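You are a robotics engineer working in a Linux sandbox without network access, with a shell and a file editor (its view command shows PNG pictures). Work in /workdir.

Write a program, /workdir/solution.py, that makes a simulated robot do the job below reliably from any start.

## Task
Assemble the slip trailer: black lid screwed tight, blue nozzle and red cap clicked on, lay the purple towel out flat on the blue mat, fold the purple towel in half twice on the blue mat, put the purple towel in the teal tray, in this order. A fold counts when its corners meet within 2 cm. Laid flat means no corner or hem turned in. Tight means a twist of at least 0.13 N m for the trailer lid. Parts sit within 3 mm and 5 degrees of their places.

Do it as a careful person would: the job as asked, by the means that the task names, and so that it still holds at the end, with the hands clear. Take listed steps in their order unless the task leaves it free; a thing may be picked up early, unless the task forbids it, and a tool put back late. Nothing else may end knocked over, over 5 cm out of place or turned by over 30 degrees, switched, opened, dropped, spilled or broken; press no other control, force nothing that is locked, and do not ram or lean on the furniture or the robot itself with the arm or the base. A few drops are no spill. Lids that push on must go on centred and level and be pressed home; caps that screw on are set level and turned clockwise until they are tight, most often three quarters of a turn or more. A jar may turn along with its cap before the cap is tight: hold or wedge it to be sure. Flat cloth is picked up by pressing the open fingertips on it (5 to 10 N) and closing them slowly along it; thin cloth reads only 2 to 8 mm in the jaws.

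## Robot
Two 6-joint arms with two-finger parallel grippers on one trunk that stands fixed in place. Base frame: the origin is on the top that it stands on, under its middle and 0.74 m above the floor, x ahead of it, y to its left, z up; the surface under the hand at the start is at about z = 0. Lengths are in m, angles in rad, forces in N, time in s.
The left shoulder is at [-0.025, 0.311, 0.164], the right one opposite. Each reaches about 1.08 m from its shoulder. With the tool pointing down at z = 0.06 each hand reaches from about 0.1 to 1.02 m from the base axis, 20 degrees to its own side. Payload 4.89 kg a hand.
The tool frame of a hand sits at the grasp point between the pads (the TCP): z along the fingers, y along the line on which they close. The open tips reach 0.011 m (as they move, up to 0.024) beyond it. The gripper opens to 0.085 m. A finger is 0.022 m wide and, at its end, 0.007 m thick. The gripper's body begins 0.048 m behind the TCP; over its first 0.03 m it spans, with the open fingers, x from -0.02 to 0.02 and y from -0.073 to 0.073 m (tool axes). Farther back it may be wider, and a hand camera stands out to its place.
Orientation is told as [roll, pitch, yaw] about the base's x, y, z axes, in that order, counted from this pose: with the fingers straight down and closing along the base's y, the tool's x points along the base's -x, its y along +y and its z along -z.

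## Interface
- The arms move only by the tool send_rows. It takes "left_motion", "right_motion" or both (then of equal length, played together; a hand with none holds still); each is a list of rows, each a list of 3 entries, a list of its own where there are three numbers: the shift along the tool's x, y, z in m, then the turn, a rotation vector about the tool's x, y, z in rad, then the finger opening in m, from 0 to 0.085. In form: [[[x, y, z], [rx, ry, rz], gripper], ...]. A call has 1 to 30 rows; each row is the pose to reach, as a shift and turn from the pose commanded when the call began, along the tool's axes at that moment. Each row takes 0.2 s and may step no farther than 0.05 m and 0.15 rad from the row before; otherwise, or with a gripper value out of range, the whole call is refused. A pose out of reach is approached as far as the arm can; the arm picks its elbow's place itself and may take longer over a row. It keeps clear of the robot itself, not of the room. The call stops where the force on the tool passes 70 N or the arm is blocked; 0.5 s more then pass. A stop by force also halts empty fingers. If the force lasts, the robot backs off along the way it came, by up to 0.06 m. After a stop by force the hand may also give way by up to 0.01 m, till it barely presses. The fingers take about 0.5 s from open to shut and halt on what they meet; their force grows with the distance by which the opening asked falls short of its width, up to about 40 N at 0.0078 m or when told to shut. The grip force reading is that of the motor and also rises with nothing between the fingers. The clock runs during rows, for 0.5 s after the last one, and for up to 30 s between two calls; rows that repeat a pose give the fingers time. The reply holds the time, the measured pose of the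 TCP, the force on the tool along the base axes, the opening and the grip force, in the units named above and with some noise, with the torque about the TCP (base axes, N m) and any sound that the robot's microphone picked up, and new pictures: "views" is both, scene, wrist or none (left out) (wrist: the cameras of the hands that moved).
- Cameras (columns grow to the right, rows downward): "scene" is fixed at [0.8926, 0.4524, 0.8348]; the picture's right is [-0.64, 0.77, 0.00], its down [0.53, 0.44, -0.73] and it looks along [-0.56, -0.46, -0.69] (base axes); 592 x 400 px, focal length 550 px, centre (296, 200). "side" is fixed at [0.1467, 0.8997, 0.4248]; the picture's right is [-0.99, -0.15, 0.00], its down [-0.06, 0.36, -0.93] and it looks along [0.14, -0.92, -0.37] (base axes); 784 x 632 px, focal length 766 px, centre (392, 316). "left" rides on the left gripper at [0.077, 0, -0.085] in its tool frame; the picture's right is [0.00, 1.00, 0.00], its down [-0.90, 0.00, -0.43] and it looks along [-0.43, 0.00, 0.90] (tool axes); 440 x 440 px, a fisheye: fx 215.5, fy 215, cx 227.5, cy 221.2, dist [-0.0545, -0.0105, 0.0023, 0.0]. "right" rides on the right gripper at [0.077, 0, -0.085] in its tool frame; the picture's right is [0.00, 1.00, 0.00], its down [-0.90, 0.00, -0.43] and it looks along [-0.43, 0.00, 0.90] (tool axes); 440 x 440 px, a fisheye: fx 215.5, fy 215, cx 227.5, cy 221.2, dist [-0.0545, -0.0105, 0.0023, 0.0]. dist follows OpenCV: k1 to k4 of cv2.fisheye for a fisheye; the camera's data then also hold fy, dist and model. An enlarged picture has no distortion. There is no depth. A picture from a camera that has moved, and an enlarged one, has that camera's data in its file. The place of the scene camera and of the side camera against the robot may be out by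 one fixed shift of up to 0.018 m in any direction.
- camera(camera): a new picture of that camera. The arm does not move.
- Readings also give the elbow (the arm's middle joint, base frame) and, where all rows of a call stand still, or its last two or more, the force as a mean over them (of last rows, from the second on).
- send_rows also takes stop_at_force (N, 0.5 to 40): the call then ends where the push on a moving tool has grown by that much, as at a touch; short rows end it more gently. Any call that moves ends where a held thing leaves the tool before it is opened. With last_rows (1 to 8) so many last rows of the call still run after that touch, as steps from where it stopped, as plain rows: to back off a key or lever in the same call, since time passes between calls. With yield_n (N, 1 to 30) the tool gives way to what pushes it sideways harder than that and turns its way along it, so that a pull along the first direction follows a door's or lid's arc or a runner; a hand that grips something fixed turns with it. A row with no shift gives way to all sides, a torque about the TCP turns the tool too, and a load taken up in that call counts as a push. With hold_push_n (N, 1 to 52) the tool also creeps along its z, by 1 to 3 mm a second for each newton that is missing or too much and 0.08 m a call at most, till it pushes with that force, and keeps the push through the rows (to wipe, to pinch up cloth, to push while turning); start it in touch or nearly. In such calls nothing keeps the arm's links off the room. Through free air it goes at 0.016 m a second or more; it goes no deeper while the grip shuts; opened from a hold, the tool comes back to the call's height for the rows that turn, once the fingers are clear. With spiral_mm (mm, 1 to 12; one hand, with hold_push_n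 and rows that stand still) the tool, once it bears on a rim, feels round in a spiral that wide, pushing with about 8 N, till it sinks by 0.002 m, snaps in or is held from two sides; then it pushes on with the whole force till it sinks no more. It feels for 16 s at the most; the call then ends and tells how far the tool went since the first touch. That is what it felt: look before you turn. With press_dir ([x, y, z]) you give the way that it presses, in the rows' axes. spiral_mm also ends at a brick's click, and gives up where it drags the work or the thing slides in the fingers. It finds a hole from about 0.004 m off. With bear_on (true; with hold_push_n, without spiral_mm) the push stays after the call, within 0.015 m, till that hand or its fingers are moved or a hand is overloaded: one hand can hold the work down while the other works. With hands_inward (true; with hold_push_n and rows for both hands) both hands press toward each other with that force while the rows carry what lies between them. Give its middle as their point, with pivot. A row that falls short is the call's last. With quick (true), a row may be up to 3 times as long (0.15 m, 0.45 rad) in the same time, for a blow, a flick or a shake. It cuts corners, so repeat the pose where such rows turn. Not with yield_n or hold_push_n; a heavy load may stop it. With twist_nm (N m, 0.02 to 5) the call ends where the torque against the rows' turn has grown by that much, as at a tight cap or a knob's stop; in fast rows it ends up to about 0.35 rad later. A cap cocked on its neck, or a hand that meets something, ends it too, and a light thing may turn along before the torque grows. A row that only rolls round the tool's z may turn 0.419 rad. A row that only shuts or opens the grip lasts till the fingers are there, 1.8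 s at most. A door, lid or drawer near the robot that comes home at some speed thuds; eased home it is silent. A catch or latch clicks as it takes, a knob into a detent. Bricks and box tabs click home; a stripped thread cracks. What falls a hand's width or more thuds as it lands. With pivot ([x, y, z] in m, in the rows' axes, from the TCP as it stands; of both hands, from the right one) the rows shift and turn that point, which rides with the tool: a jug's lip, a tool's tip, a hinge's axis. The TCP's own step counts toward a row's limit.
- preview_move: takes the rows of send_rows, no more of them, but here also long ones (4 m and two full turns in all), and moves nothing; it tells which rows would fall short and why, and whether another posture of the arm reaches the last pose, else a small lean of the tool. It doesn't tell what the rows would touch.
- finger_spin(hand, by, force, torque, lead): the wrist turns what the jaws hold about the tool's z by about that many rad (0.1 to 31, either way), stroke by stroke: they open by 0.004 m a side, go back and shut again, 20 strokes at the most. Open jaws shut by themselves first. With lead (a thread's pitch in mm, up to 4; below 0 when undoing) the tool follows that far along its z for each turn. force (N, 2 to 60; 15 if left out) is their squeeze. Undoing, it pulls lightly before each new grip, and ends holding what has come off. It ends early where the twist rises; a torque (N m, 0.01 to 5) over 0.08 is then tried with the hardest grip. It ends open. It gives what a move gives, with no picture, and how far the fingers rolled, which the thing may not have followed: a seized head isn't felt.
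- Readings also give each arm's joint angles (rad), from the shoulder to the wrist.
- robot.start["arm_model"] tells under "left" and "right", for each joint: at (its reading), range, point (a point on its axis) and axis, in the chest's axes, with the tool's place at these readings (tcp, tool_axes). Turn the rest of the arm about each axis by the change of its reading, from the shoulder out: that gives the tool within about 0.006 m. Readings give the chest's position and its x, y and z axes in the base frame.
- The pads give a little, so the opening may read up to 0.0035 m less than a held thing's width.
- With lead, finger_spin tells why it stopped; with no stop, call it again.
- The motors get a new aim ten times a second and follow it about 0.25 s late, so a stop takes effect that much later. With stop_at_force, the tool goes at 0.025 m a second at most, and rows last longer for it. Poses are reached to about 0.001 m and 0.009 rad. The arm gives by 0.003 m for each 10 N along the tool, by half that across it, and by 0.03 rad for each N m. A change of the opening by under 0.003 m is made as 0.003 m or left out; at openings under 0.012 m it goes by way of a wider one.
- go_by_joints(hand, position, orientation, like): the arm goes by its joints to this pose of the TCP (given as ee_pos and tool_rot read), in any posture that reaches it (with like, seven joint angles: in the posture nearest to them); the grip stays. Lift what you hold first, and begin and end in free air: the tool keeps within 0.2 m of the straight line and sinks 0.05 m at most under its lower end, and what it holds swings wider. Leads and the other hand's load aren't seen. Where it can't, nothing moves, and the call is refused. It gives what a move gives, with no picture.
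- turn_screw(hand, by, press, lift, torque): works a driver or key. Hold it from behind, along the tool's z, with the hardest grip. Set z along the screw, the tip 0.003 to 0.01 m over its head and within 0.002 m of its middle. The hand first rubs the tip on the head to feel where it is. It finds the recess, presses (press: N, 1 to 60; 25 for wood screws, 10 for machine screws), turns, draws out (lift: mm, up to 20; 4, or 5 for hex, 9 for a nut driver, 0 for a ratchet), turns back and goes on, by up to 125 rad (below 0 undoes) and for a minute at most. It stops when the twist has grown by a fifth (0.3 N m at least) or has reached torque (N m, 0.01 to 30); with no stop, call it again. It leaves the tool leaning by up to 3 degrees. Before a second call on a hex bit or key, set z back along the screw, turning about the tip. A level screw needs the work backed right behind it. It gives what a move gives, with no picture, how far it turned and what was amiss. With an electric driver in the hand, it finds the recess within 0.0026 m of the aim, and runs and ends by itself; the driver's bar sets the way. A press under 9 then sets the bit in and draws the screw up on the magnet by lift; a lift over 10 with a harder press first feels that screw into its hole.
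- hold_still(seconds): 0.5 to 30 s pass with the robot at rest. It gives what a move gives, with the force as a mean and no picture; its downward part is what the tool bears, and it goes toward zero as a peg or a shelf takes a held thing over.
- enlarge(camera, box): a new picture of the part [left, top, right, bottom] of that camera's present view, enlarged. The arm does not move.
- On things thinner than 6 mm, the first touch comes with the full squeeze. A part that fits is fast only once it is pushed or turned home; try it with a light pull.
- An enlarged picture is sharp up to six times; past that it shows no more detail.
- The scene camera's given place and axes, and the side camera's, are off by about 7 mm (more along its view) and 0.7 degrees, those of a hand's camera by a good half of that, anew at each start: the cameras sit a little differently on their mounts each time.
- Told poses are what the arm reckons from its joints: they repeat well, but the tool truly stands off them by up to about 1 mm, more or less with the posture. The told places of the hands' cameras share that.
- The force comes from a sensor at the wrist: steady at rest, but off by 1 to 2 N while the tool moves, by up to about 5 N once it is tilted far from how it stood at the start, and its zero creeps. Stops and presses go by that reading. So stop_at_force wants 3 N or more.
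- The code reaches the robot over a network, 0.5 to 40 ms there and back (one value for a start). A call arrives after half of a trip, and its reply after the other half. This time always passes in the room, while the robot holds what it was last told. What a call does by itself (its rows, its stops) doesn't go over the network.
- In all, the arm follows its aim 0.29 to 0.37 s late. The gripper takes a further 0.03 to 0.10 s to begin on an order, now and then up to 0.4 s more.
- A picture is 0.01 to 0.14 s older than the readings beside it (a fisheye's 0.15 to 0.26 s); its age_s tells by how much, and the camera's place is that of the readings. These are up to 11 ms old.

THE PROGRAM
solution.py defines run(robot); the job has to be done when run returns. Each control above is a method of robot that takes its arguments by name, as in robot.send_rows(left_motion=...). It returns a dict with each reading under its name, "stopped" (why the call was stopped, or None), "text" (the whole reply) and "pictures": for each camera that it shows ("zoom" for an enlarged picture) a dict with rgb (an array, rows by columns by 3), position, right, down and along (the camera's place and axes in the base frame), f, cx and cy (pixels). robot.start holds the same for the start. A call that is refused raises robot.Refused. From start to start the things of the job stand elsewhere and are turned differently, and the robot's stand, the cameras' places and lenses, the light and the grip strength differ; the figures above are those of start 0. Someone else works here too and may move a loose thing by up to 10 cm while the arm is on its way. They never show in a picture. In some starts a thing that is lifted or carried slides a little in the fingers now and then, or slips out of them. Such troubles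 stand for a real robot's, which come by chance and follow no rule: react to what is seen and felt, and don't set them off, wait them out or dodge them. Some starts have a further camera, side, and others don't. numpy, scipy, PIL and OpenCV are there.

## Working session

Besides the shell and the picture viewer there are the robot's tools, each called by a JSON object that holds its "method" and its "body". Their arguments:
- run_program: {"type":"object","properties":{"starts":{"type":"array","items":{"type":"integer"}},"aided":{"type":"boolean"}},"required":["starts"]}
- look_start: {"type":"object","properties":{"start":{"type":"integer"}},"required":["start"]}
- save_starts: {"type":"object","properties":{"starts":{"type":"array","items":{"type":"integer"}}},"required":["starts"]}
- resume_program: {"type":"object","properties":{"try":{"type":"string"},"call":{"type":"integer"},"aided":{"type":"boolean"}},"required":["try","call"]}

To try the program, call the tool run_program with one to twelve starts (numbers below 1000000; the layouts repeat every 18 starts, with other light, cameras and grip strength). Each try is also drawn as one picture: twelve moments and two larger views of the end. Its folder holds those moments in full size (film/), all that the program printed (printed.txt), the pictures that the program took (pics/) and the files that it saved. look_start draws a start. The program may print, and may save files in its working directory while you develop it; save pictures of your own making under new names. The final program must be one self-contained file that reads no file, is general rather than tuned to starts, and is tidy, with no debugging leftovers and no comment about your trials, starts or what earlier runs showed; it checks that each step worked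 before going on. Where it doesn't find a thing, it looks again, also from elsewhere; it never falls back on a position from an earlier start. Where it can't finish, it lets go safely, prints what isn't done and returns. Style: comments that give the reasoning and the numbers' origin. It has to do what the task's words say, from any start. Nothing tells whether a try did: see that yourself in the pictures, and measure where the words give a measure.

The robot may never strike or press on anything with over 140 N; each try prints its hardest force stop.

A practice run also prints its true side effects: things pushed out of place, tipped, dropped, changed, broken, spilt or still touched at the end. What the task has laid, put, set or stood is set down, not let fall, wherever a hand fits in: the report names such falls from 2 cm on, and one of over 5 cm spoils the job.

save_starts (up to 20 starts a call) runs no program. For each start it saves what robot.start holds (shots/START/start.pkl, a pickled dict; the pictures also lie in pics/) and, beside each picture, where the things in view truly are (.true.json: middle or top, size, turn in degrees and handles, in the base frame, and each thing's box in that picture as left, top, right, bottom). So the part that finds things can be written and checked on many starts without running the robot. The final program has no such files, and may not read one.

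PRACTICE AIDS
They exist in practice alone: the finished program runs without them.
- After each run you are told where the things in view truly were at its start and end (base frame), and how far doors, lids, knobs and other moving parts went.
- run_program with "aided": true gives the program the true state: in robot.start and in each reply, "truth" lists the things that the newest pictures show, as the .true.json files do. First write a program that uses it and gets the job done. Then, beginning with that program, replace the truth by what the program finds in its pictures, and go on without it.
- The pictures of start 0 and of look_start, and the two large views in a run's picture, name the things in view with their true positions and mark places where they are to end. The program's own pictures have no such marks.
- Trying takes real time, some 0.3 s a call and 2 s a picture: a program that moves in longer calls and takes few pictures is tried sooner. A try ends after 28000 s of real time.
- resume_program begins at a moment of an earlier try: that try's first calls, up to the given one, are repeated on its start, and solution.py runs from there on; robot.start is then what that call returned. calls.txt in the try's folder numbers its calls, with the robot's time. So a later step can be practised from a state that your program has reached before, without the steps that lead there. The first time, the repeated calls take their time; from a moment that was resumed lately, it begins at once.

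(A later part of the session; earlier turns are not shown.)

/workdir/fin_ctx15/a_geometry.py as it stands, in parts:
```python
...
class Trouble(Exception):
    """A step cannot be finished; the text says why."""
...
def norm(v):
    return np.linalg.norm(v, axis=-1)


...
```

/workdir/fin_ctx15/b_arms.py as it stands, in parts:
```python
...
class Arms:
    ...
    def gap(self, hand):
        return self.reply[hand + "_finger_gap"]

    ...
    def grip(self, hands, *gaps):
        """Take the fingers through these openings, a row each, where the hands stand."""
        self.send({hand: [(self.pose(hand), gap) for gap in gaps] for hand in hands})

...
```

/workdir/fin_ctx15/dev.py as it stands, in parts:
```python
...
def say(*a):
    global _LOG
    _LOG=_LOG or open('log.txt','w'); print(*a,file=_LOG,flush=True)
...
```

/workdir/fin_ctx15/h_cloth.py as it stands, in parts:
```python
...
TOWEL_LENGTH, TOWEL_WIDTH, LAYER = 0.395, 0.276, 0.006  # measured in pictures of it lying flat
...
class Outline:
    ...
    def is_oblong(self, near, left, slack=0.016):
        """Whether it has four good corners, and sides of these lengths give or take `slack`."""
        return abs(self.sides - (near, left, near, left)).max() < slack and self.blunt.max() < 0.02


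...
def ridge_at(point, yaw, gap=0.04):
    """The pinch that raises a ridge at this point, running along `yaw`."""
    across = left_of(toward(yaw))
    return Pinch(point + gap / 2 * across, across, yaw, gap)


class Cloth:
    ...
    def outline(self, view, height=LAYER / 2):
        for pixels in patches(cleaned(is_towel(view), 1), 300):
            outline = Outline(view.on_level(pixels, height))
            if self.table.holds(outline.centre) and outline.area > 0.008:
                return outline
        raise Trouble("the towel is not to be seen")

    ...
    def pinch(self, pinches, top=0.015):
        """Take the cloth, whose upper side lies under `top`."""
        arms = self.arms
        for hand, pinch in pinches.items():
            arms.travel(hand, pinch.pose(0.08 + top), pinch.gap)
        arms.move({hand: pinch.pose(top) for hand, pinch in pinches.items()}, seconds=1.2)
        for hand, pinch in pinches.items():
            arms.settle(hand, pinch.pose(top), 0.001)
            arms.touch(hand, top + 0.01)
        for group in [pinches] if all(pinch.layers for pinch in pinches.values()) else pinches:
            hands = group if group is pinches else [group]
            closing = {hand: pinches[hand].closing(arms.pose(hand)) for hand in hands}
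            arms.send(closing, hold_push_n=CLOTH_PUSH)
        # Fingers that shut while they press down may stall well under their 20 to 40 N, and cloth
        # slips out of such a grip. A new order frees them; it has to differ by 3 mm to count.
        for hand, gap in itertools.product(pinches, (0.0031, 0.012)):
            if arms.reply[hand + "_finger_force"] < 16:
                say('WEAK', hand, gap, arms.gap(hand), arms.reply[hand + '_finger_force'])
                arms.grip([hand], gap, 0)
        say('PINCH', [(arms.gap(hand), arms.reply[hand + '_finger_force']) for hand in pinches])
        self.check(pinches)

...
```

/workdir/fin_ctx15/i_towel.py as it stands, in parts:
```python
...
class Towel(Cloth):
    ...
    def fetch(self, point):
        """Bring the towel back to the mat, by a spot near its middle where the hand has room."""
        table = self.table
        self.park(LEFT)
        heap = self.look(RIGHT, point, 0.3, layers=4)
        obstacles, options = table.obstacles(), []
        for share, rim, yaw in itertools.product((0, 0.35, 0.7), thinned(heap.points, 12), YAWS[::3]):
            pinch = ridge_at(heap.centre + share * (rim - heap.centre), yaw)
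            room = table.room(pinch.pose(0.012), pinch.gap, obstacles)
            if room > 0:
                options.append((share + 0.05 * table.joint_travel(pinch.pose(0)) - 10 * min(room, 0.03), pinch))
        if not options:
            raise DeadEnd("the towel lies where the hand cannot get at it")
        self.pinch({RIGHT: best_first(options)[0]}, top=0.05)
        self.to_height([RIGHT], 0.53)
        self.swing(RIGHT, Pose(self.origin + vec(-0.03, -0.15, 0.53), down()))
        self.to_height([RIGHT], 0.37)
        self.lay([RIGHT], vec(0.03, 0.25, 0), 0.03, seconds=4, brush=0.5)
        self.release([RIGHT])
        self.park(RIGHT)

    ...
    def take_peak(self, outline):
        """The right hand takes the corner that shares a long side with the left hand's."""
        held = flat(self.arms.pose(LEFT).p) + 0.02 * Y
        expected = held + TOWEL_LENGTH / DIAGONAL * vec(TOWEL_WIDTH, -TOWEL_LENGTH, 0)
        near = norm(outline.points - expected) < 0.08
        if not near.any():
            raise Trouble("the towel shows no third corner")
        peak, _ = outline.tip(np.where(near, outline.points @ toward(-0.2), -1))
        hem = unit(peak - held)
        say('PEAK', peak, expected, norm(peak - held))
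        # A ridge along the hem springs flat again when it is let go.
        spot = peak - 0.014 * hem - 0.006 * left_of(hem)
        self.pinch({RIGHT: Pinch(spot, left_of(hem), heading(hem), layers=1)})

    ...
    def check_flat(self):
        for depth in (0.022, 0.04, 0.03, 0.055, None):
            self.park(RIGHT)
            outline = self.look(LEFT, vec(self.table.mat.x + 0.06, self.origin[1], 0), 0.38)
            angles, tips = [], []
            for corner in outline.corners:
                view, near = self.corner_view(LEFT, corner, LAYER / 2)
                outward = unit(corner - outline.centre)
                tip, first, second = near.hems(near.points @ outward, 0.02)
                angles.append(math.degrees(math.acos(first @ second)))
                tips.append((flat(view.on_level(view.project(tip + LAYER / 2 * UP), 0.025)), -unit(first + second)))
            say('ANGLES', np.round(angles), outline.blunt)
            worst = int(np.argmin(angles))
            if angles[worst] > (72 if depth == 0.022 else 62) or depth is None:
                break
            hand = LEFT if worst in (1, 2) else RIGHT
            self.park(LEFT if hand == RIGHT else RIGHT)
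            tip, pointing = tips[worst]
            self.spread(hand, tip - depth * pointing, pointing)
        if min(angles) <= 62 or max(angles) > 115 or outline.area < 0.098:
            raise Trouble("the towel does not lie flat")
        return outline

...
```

```bash
cd /workdir && python3 - <<'E'
import re
def sub(path,old,new):
    s=open(path).read(); assert s.count(old)==1,(path,old,s.count(old)); open(path,'w').write(s.replace(old,new))
h='fin/h_cloth.py'; t='fin/i_towel.py'
sub(h,'''        for hand, gap in itertools.product(pinches, (0.0031, 0.012)):
            if arms.reply[hand + "_finger_force"] < 16:
                say('WEAK', hand, gap, arms.gap(hand), arms.reply[hand + '_finger_force'])
                arms.grip([hand], gap, 0)
''','''        for hand in pinches:
            if arms.reply[hand + "_finger_force"] < 16:
                say('WEAK', hand, arms.gap(hand), arms.reply[hand + '_finger_force'])
                arms.grip([hand], 0.0031, 0)
''')
sub(t,'''        say('PEAK', peak, expected, norm(peak - held))
''','''        say('PEAK', peak, expected, norm(peak - held))
        if norm(peak - held) < TOWEL_LENGTH - 0.035:  # the hands would pull the hem taut
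            raise Trouble("the third corner is turned under")
''')
sub(t,'''            pinch = ridge_at(heap.centre + share * (rim - heap.centre), yaw)
''','''            # Jaws opened to 60 mm get a hold even on four layers.
            pinch = ridge_at(heap.centre + share * (rim - heap.centre), yaw, 0.06)
''')
sub(t,'''        if min(angles) <= 62 or max(angles) > 115 or outline.area < 0.098:
''','''        if min(angles) <= 62 or max(angles) > 115 or not outline.is_oblong(TOWEL_LENGTH, TOWEL_WIDTH, 0.024):
''')
E
./b.sh exp/full.py '[{"tries":4}]'; cat fin/b_arms.py
```

```text
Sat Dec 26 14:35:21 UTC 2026
# ---------------------------------------------------------------------------------------------
# The arms
# ---------------------------------------------------------------------------------------------

LEFT, RIGHT = HANDS = ("left", "right")
OPEN = 0.085
ROW_TIME, ROW_SHIFT, ROW_TURN, CALL_ROWS = 0.2, 0.049, 0.148, 30  # just inside send_rows' limits
TRAVEL_HEIGHT = 0.2  # of the TCP: the fingertips clear the assembled trailer by 0.04 m

# Link lengths, read off robot.start["arm_model"]. The left arm is the right one's mirror image.
SHOULDER = vec(0.06, -0.42, 0.164)
UPPER_ARM, FOREARM, WRIST_SIDE, WRIST_LINK, HAND_LENGTH = 0.425, 0.392, 0.134, 0.1, 0.2423
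MIRROR = {RIGHT: vec(1, 1, 1), LEFT: vec(1, -1, 1)}
ROLL_RANGE = 3.0  # the last joint ends at 3.05 rad either way


def fingertip(gap):
    """How far the tips reach beyond the TCP: the fingers swing on links 0.0575 m long."""
    return math.sqrt(0.0575**2 - (gap / 2 - 0.0055) ** 2) - 0.033


def arm_joints(hand, pose):
    """The six joint angles for a pose, elbow up, or None if it is out of reach."""
    x, z = pose.R[:, 0] * MIRROR[hand], pose.R[:, 2] * MIRROR[hand]
    wrist = pose.p * MIRROR[hand] - HAND_LENGTH * z - SHOULDER
    radius = norm(flat(wrist))
    if radius <= WRIST_SIDE:
        return None
    base = heading(wrist) - math.asin(WRIST_SIDE / radius)
    ahead, side = toward(base), left_of(toward(base))
    link = unit(np.cross(z, side))
    end = wrist - WRIST_LINK * link
    out, up = end @ ahead, end[2]
    bend = (out**2 + up**2 - UPPER_ARM**2 - FOREARM**2) / (2 * UPPER_ARM * FOREARM)
    if abs(bend) > 1:
        return None
    elbow = math.acos(bend)
    lift = math.atan2(out, up) - math.atan2(FOREARM * math.sin(elbow), UPPER_ARM + FOREARM * bend)
    return vec(base, lift, elbow, math.atan2(link[2], link @ ahead), math.acos(z @ side),
               math.atan2(-x @ np.cross(z, link), -x @ link))


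def arm_shape(hand, joints):
    """The tool's pose for these joint angles, and the middles of the three wrist joints."""
    base, lift, elbow, pitch, swing, roll = joints
    ahead, side = toward(base), left_of(toward(base))
    end = SHOULDER + sum(length * (math.sin(angle) * ahead + math.cos(angle) * UP)
                         for length, angle in ((UPPER_ARM, lift), (FOREARM, lift + elbow)))
    link = math.cos(pitch) * ahead + math.sin(pitch) * UP
    z = math.sin(swing) * np.cross(side, link) + math.cos(swing) * side
    x = -math.cos(roll) * link - math.sin(roll) * np.cross(z, link)
    wrists = end + np.cumsum([0 * side, WRIST_SIDE * side, WRIST_LINK * link], axis=0)
    x, z, wrists = x * MIRROR[hand], z * MIRROR[hand], wrists * MIRROR[hand]
    return Pose(wrists[2] + HAND_LENGTH * z, np.column_stack([x, np.cross(z, x), z])), wrists


def upright_at(hand, point, roll):
    """The pose at this point with the fingers down and the last joint at `roll`."""
    joints = arm_joints(hand, Pose(point, down()))
    return Pose(point, down(0.0 if joints is None else MIRROR[hand][1] * (joints[5] - roll)))


def reachable_yaw(hand, point, yaw):
    """This yaw for a hand that points down, or the nearest that the last joint allows."""
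    joints = arm_joints(hand, Pose(point, down(yaw)))
    return yaw if joints is None else yaw + MIRROR[hand][1] * (joints[5] - np.clip(joints[5], -2.9, 2.9))


def between(first, second):
    """The straight way from one pose to another, as a function of s from 0 to 1."""
    spin = turn_between(first.R, second.R)
    return lambda s: Pose(first.p + s * (second.p - first.p), first.R @ turn(s * spin))


def round_the_base(hand, first, second):
    """A way that keeps its distance from the arm's base and the wrist joints within range."""
    joints = [arm_joints(hand, pose) for pose in (first, second)]
    if joints[0] is None or joints[1] is None:
        return between(first, second)
    base = flat(SHOULDER * MIRROR[hand])
    polar = [vec(heading(p - base), norm(flat(p - base)), p[2]) for p in (first.p, second.p)]

    def way(s):
        angle, radius, height = polar[0] + s * (polar[1] - polar[0])
        pose, _ = arm_shape(hand, joints[0] + s * (joints[1] - joints[0]))
        return Pose(base + radius * toward(angle) + height * UP, pose.R)

    return way


def raised(pose, by):
    return Pose(pose.p + by * UP, pose.R)


def backed(pose, by):
    return Pose(pose.p - by * pose.R[:, 2], pose.R)


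def at_least(pose, height):
    return raised(pose, max(0.0, height - pose.p[2]))


class Arms:
    """Moves in the base frame, turned into rows; holds the newest readings."""

    def __init__(self, robot):
        self.robot = robot
        self.reply = robot.start
        self.snaps = 0  # how many the microphone has picked up
        self.opening = {hand: 0.0 if self.reply[hand + "_finger_force"] > 10
                        else min(OPEN, self.gap(hand)) for hand in HANDS}

    def pose(self, hand):
        axes = Rotation.from_euler("xyz", self.reply[hand + "_tool_rot"]).as_matrix()
        return Pose(vec(*self.reply[hand + "_ee_pos"]), axes @ FINGERS_DOWN)

    def gap(self, hand):
        return self.reply[hand + "_finger_gap"]

    def load(self, hand):
        """The force with which the hand presses down."""
        return self.reply[hand + "_contact_force"][2]

    def note(self, reply):
        self.reply = reply
        self.snaps += bool(re.search("heard:.*(snap|click)", reply["text"]))
        return reply["stopped"]

    def wait(self, seconds=0.5):
        self.note(self.robot.hold_still(seconds=seconds))

    def rows(self, hand, track):
        now = self.pose(hand)
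        turns = np.array([turn_between(now.R, pose.R) for pose, _ in track])
        for before, spin in zip(turns, turns[1:]):
            if norm(spin - before) > math.pi:  # past half a turn: keep going the same way round
                spin *= 1 - 2 * math.pi / norm(spin)
        # The wrist sticks up to 0.009 rad off its aim. Correcting that only shifts the tool.
        turns *= norm(turns).max() > 0.013
        return [[(now.R.T @ (pose.p - now.p)).tolist(), spin.tolist(), float(gap)]
                for (pose, gap), spin in zip(track, turns)]

    def send(self, tracks, **options):
        """One call. `tracks` holds a (pose, opening) for each row of each hand."""
        motions = {hand + "_motion": self.rows(hand, track) for hand, track in tracks.items()}
        self.opening.update({hand: track[-1][1] for hand, track in tracks.items()})
        return self.note(self.robot.send_rows(**motions, **options))

    def roll(self, hand, angle, step=0.4, **options):
        """Turn about the tool's own axis: clockwise, seen from above, with the fingers down."""
        count = math.ceil(abs(angle) / step)
        rows = [[[0, 0, 0], [0, 0, angle * (k + 1) / count], float(self.opening[hand])]
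                for k in range(count)]
        return self.note(self.robot.send_rows(**{hand + "_motion": rows}, **options))

    def follow(self, ways, gap=None, seconds=0.0, eased=True):
        """Play the hands' ways together through free air, in as few rows as the limits allow."""
        count = max(1, round(seconds / ROW_TIME))
        while True:
            times = np.linspace(0, 1, count + 1)
            times = (1 - np.cos(math.pi * times)) / 2 if eased else times
            poses = {hand: [way(s) for s in times] for hand, way in ways.items()}
            worst = max(max(norm(b.p - a.p) / ROW_SHIFT, norm(turn_between(a.R, b.R)) / ROW_TURN)
                        for track in poses.values() for a, b in zip(track, track[1:]))
            if worst <= 0.97:
                break
            count = max(count + 1, math.ceil(count * worst))
        for rows in np.array_split(np.arange(1, count + 1), math.ceil(count / CALL_ROWS)):
            tracks = {hand: [(poses[hand][k], self.opening[hand] if gap is None else gap)
                             for k in rows] for hand in ways}
            stopped = self.send(tracks)
            # A pose out of reach stops nothing, so the place reached is checked as well.
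            short = max(norm(self.pose(hand).p - tracks[hand][-1][0].p) for hand in ways)
            if stopped or short > 0.02:
                raise Trouble(f"a move ended early ({stopped or 'out of reach'})")

    def move(self, goals, gap=None, seconds=0.0):
        self.follow({hand: between(self.pose(hand), goal) for hand, goal in goals.items()},
                    gap, seconds)

    def shift(self, hands, offset, gap=None, seconds=0.0):
        self.move({hand: Pose(self.pose(hand).p + offset, self.pose(hand).R) for hand in hands},
                  gap, seconds)

    def settle(self, hand, goal, tolerance=0.0005):
        """Long moves end a millimetre or two off; short ones take that out."""
        for _ in range(3):
            if norm(self.pose(hand).p - goal.p) < tolerance:
                return
            self.move({hand: goal}, seconds=0.4)

    def travel(self, hand, goal, gap=None, height=TRAVEL_HEIGHT):
        """Straight up to `height`, round to above the goal, and straight down to it."""
        start = self.pose(hand)
        if start.p[2] < height - 0.005:
            self.move({hand: at_least(start, height)})
        self.follow({hand: round_the_base(hand, self.pose(hand), at_least(goal, height))}, gap)
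        if goal.p[2] < height:
            self.move({hand: goal})

    def grip(self, hands, *gaps):
        """Take the fingers through these openings, a row each, where the hands stand."""
        self.send({hand: [(self.pose(hand), gap) for gap in gaps] for hand in hands})

    def touch(self, hand, depth, force=3.0, step=0.004):
        """Sink by `depth` at the most; tell whether the hand met something on the way."""
        start = self.pose(hand)
        count = min(CALL_ROWS, math.ceil(depth / step))
        track = [(raised(start, -depth * (k + 1) / count), self.opening[hand])
                 for k in range(count)]
        return bool(self.send({hand: track}, stop_at_force=force))

    def reaches(self, hand, goal, height=TRAVEL_HEIGHT, deeper=0.0):
        """Whether the robot finds travel()'s way, and a bit deeper, clear of its own body."""
        way = round_the_base(hand, at_least(self.pose(hand), height), at_least(goal, height))
        poses = [*map(way, np.linspace(0, 1, 9)), raised(goal, -deeper)]
        track = [(pose, self.opening[hand]) for pose in poses]
        try:
            reply = self.robot.preview_move(**{hand + "_motion": self.rows(hand, track)})
        except self.robot.Refused:
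            return False
        return "fall short" not in reply["text"]
```

```bash
cd /workdir && ./b.sh exp/full.py '[{"towel":1,"tries":3,"fail":"tray"}]'; cat fin/dev.py
```

```text
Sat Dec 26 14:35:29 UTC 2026
# ---- development harness (not part of the final program) ----
import pickle, os, json, re, time, traceback
np.set_printoptions(precision=4, suppress=True, linewidth=200)
_LOG=None
def say(*a):
    global _LOG
    _LOG=_LOG or open('log.txt','w'); print(*a,file=_LOG,flush=True)
class Spy:
    def __init__(s,r): s.r=r; s.start=dict(r.start); s.start['pictures']={h:dict(rgb=np.zeros((440,440,3)),f=215.5,fy=215,cx=227.5,cy=221.2,dist=[-0.0545,-0.0105,0.0023,0],model='fisheye') for h in HANDS}|(r.start.get('pictures') or {}); s.Refused=r.Refused; s.n=0; s.truth={t['name']:t for t in r.start.get('truth',[])}; s.tag=''; s.last=r.start; s.keep=True
    def __getattr__(s,name):
        def f(**kw):
            s.n+=1
            try: o=getattr(s.r,name)(**kw)
            except s.Refused as e: say(s.n,name,'REFUSED',e); raise
            for t in o.get('truth',[]) or []: s.truth[t['name']]=t
            opts={k:(v if not k.endswith('_motion') else len(v)) for k,v in kw.items()}
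            if name in('camera','enlarge'):
                pic=next(iter(o['pictures'].values())); say(s.n,name,opts,s.tag)
                if s.keep: os.makedirs('d',exist_ok=True); pickle.dump(dict(pic=pic,cam=kw['camera'],tag=s.tag,truth=dict(s.truth),seen=[t['name'] for t in o.get('truth',[]) or []],last={k:v for k,v in s.last.items() if k not in('pictures','text','arm_model')}),open('d/%03d.pkl'%s.n,'wb'))
            elif name=='preview_move': say(s.n,'preview',o['text'][:200].replace('\n',' '))
            else:
                s.last=o
                for h in [h for h in HANDS if h+'_motion' in kw] or ([kw['hand']] if 'hand' in kw else []):
                    say(s.n,h[0],'t',o['time'],o[h+'_ee_pos'],o[h+'_tool_rot'],'F',o[h+'_contact_force'],'T',o[h+'_torque'],'gap',o[h+'_finger_gap'],o[h+'_finger_force'],{k:v for k,v in opts.items() if not k.endswith('_motion')} or '')
                x=[l[:260] for l in o['text'].split('\n') if not re.match(r'(left_|right_|chest|time|left joints|right joints|stops so far)',l)]
                if x: say('    >>',x)
            return o
        return f
def claim():
    Q=json.load(open('/workdir/exp/queue.json'))
    for k,v in enumerate(Q):
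        try: os.mkdir('/workdir/exp/claimed/%d'%k)
        except OSError: continue
        return v
    return Q[-1]
def restore(T,run):
    l=[l for l in open('/workdir/runs/%s/log.txt'%run) if l.startswith('SURVEY')][0].replace('np.float64','')
    T.mat,T.tray=[Rectangle(*[float(x) for x in re.findall(r'=\(?(-?[\d.e-]+)',m)]) for m in re.findall(r'Rectangle\((.*?width=\(?[\d.]+)',l)]
    for h in HANDS: T.eyes.mount[h]=np.array([float(x) for x in re.search(r"'%s': array\(\[([^\]]*)\]"%h,l).group(1).split(',')])
    T.trailer_top=0.124
def rel(r,tag):
    t=r.truth['purple towel']; C=np.array(t['own_corners'])
    say('TRUTH',tag,C.tolist(),t['lies_open'],t['top_z']); return C,t
def show(o): say('OUTLINE',o.corners.round(4).tolist(),o.sides,o.blunt,round(o.area,4))
def stack(r,tag,yaw=0.0):
    C,t=rel(r,tag); D=C[:,None]-C[None]; R=turn(-yaw*UP)
    print(tag,r.n,' '.join(n+str(np.round(1e3*R@(C[i]-C[3])).astype(int).tolist()).replace(' ','') for n,i in (('B',2),('C',1),('D',0))),'xy %.1f'%(1e3*norm(D[...,:2]).max()),'top',t['top_z'])
def side_view(W,point,radius=0.09,frm=Y,dist=0.16,hand=LEFT,lean=0.75):
    """hand camera low, looking at point from direction frm"""
    a=W.arms; R=leaning(frm,lean)@down(heading(-frm))
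    R=leaning(frm,lean)@down(heading(-frm)); p=Pose(flat(point)+dist*frm+0.05*UP-R@CAMERA_PLACE,R)
    p=at_least(p,0.05); a.travel(hand,p,OPEN,0.15); return W.eyes.close(hand,point,radius)

HOOK=lambda tag,*a: None
```

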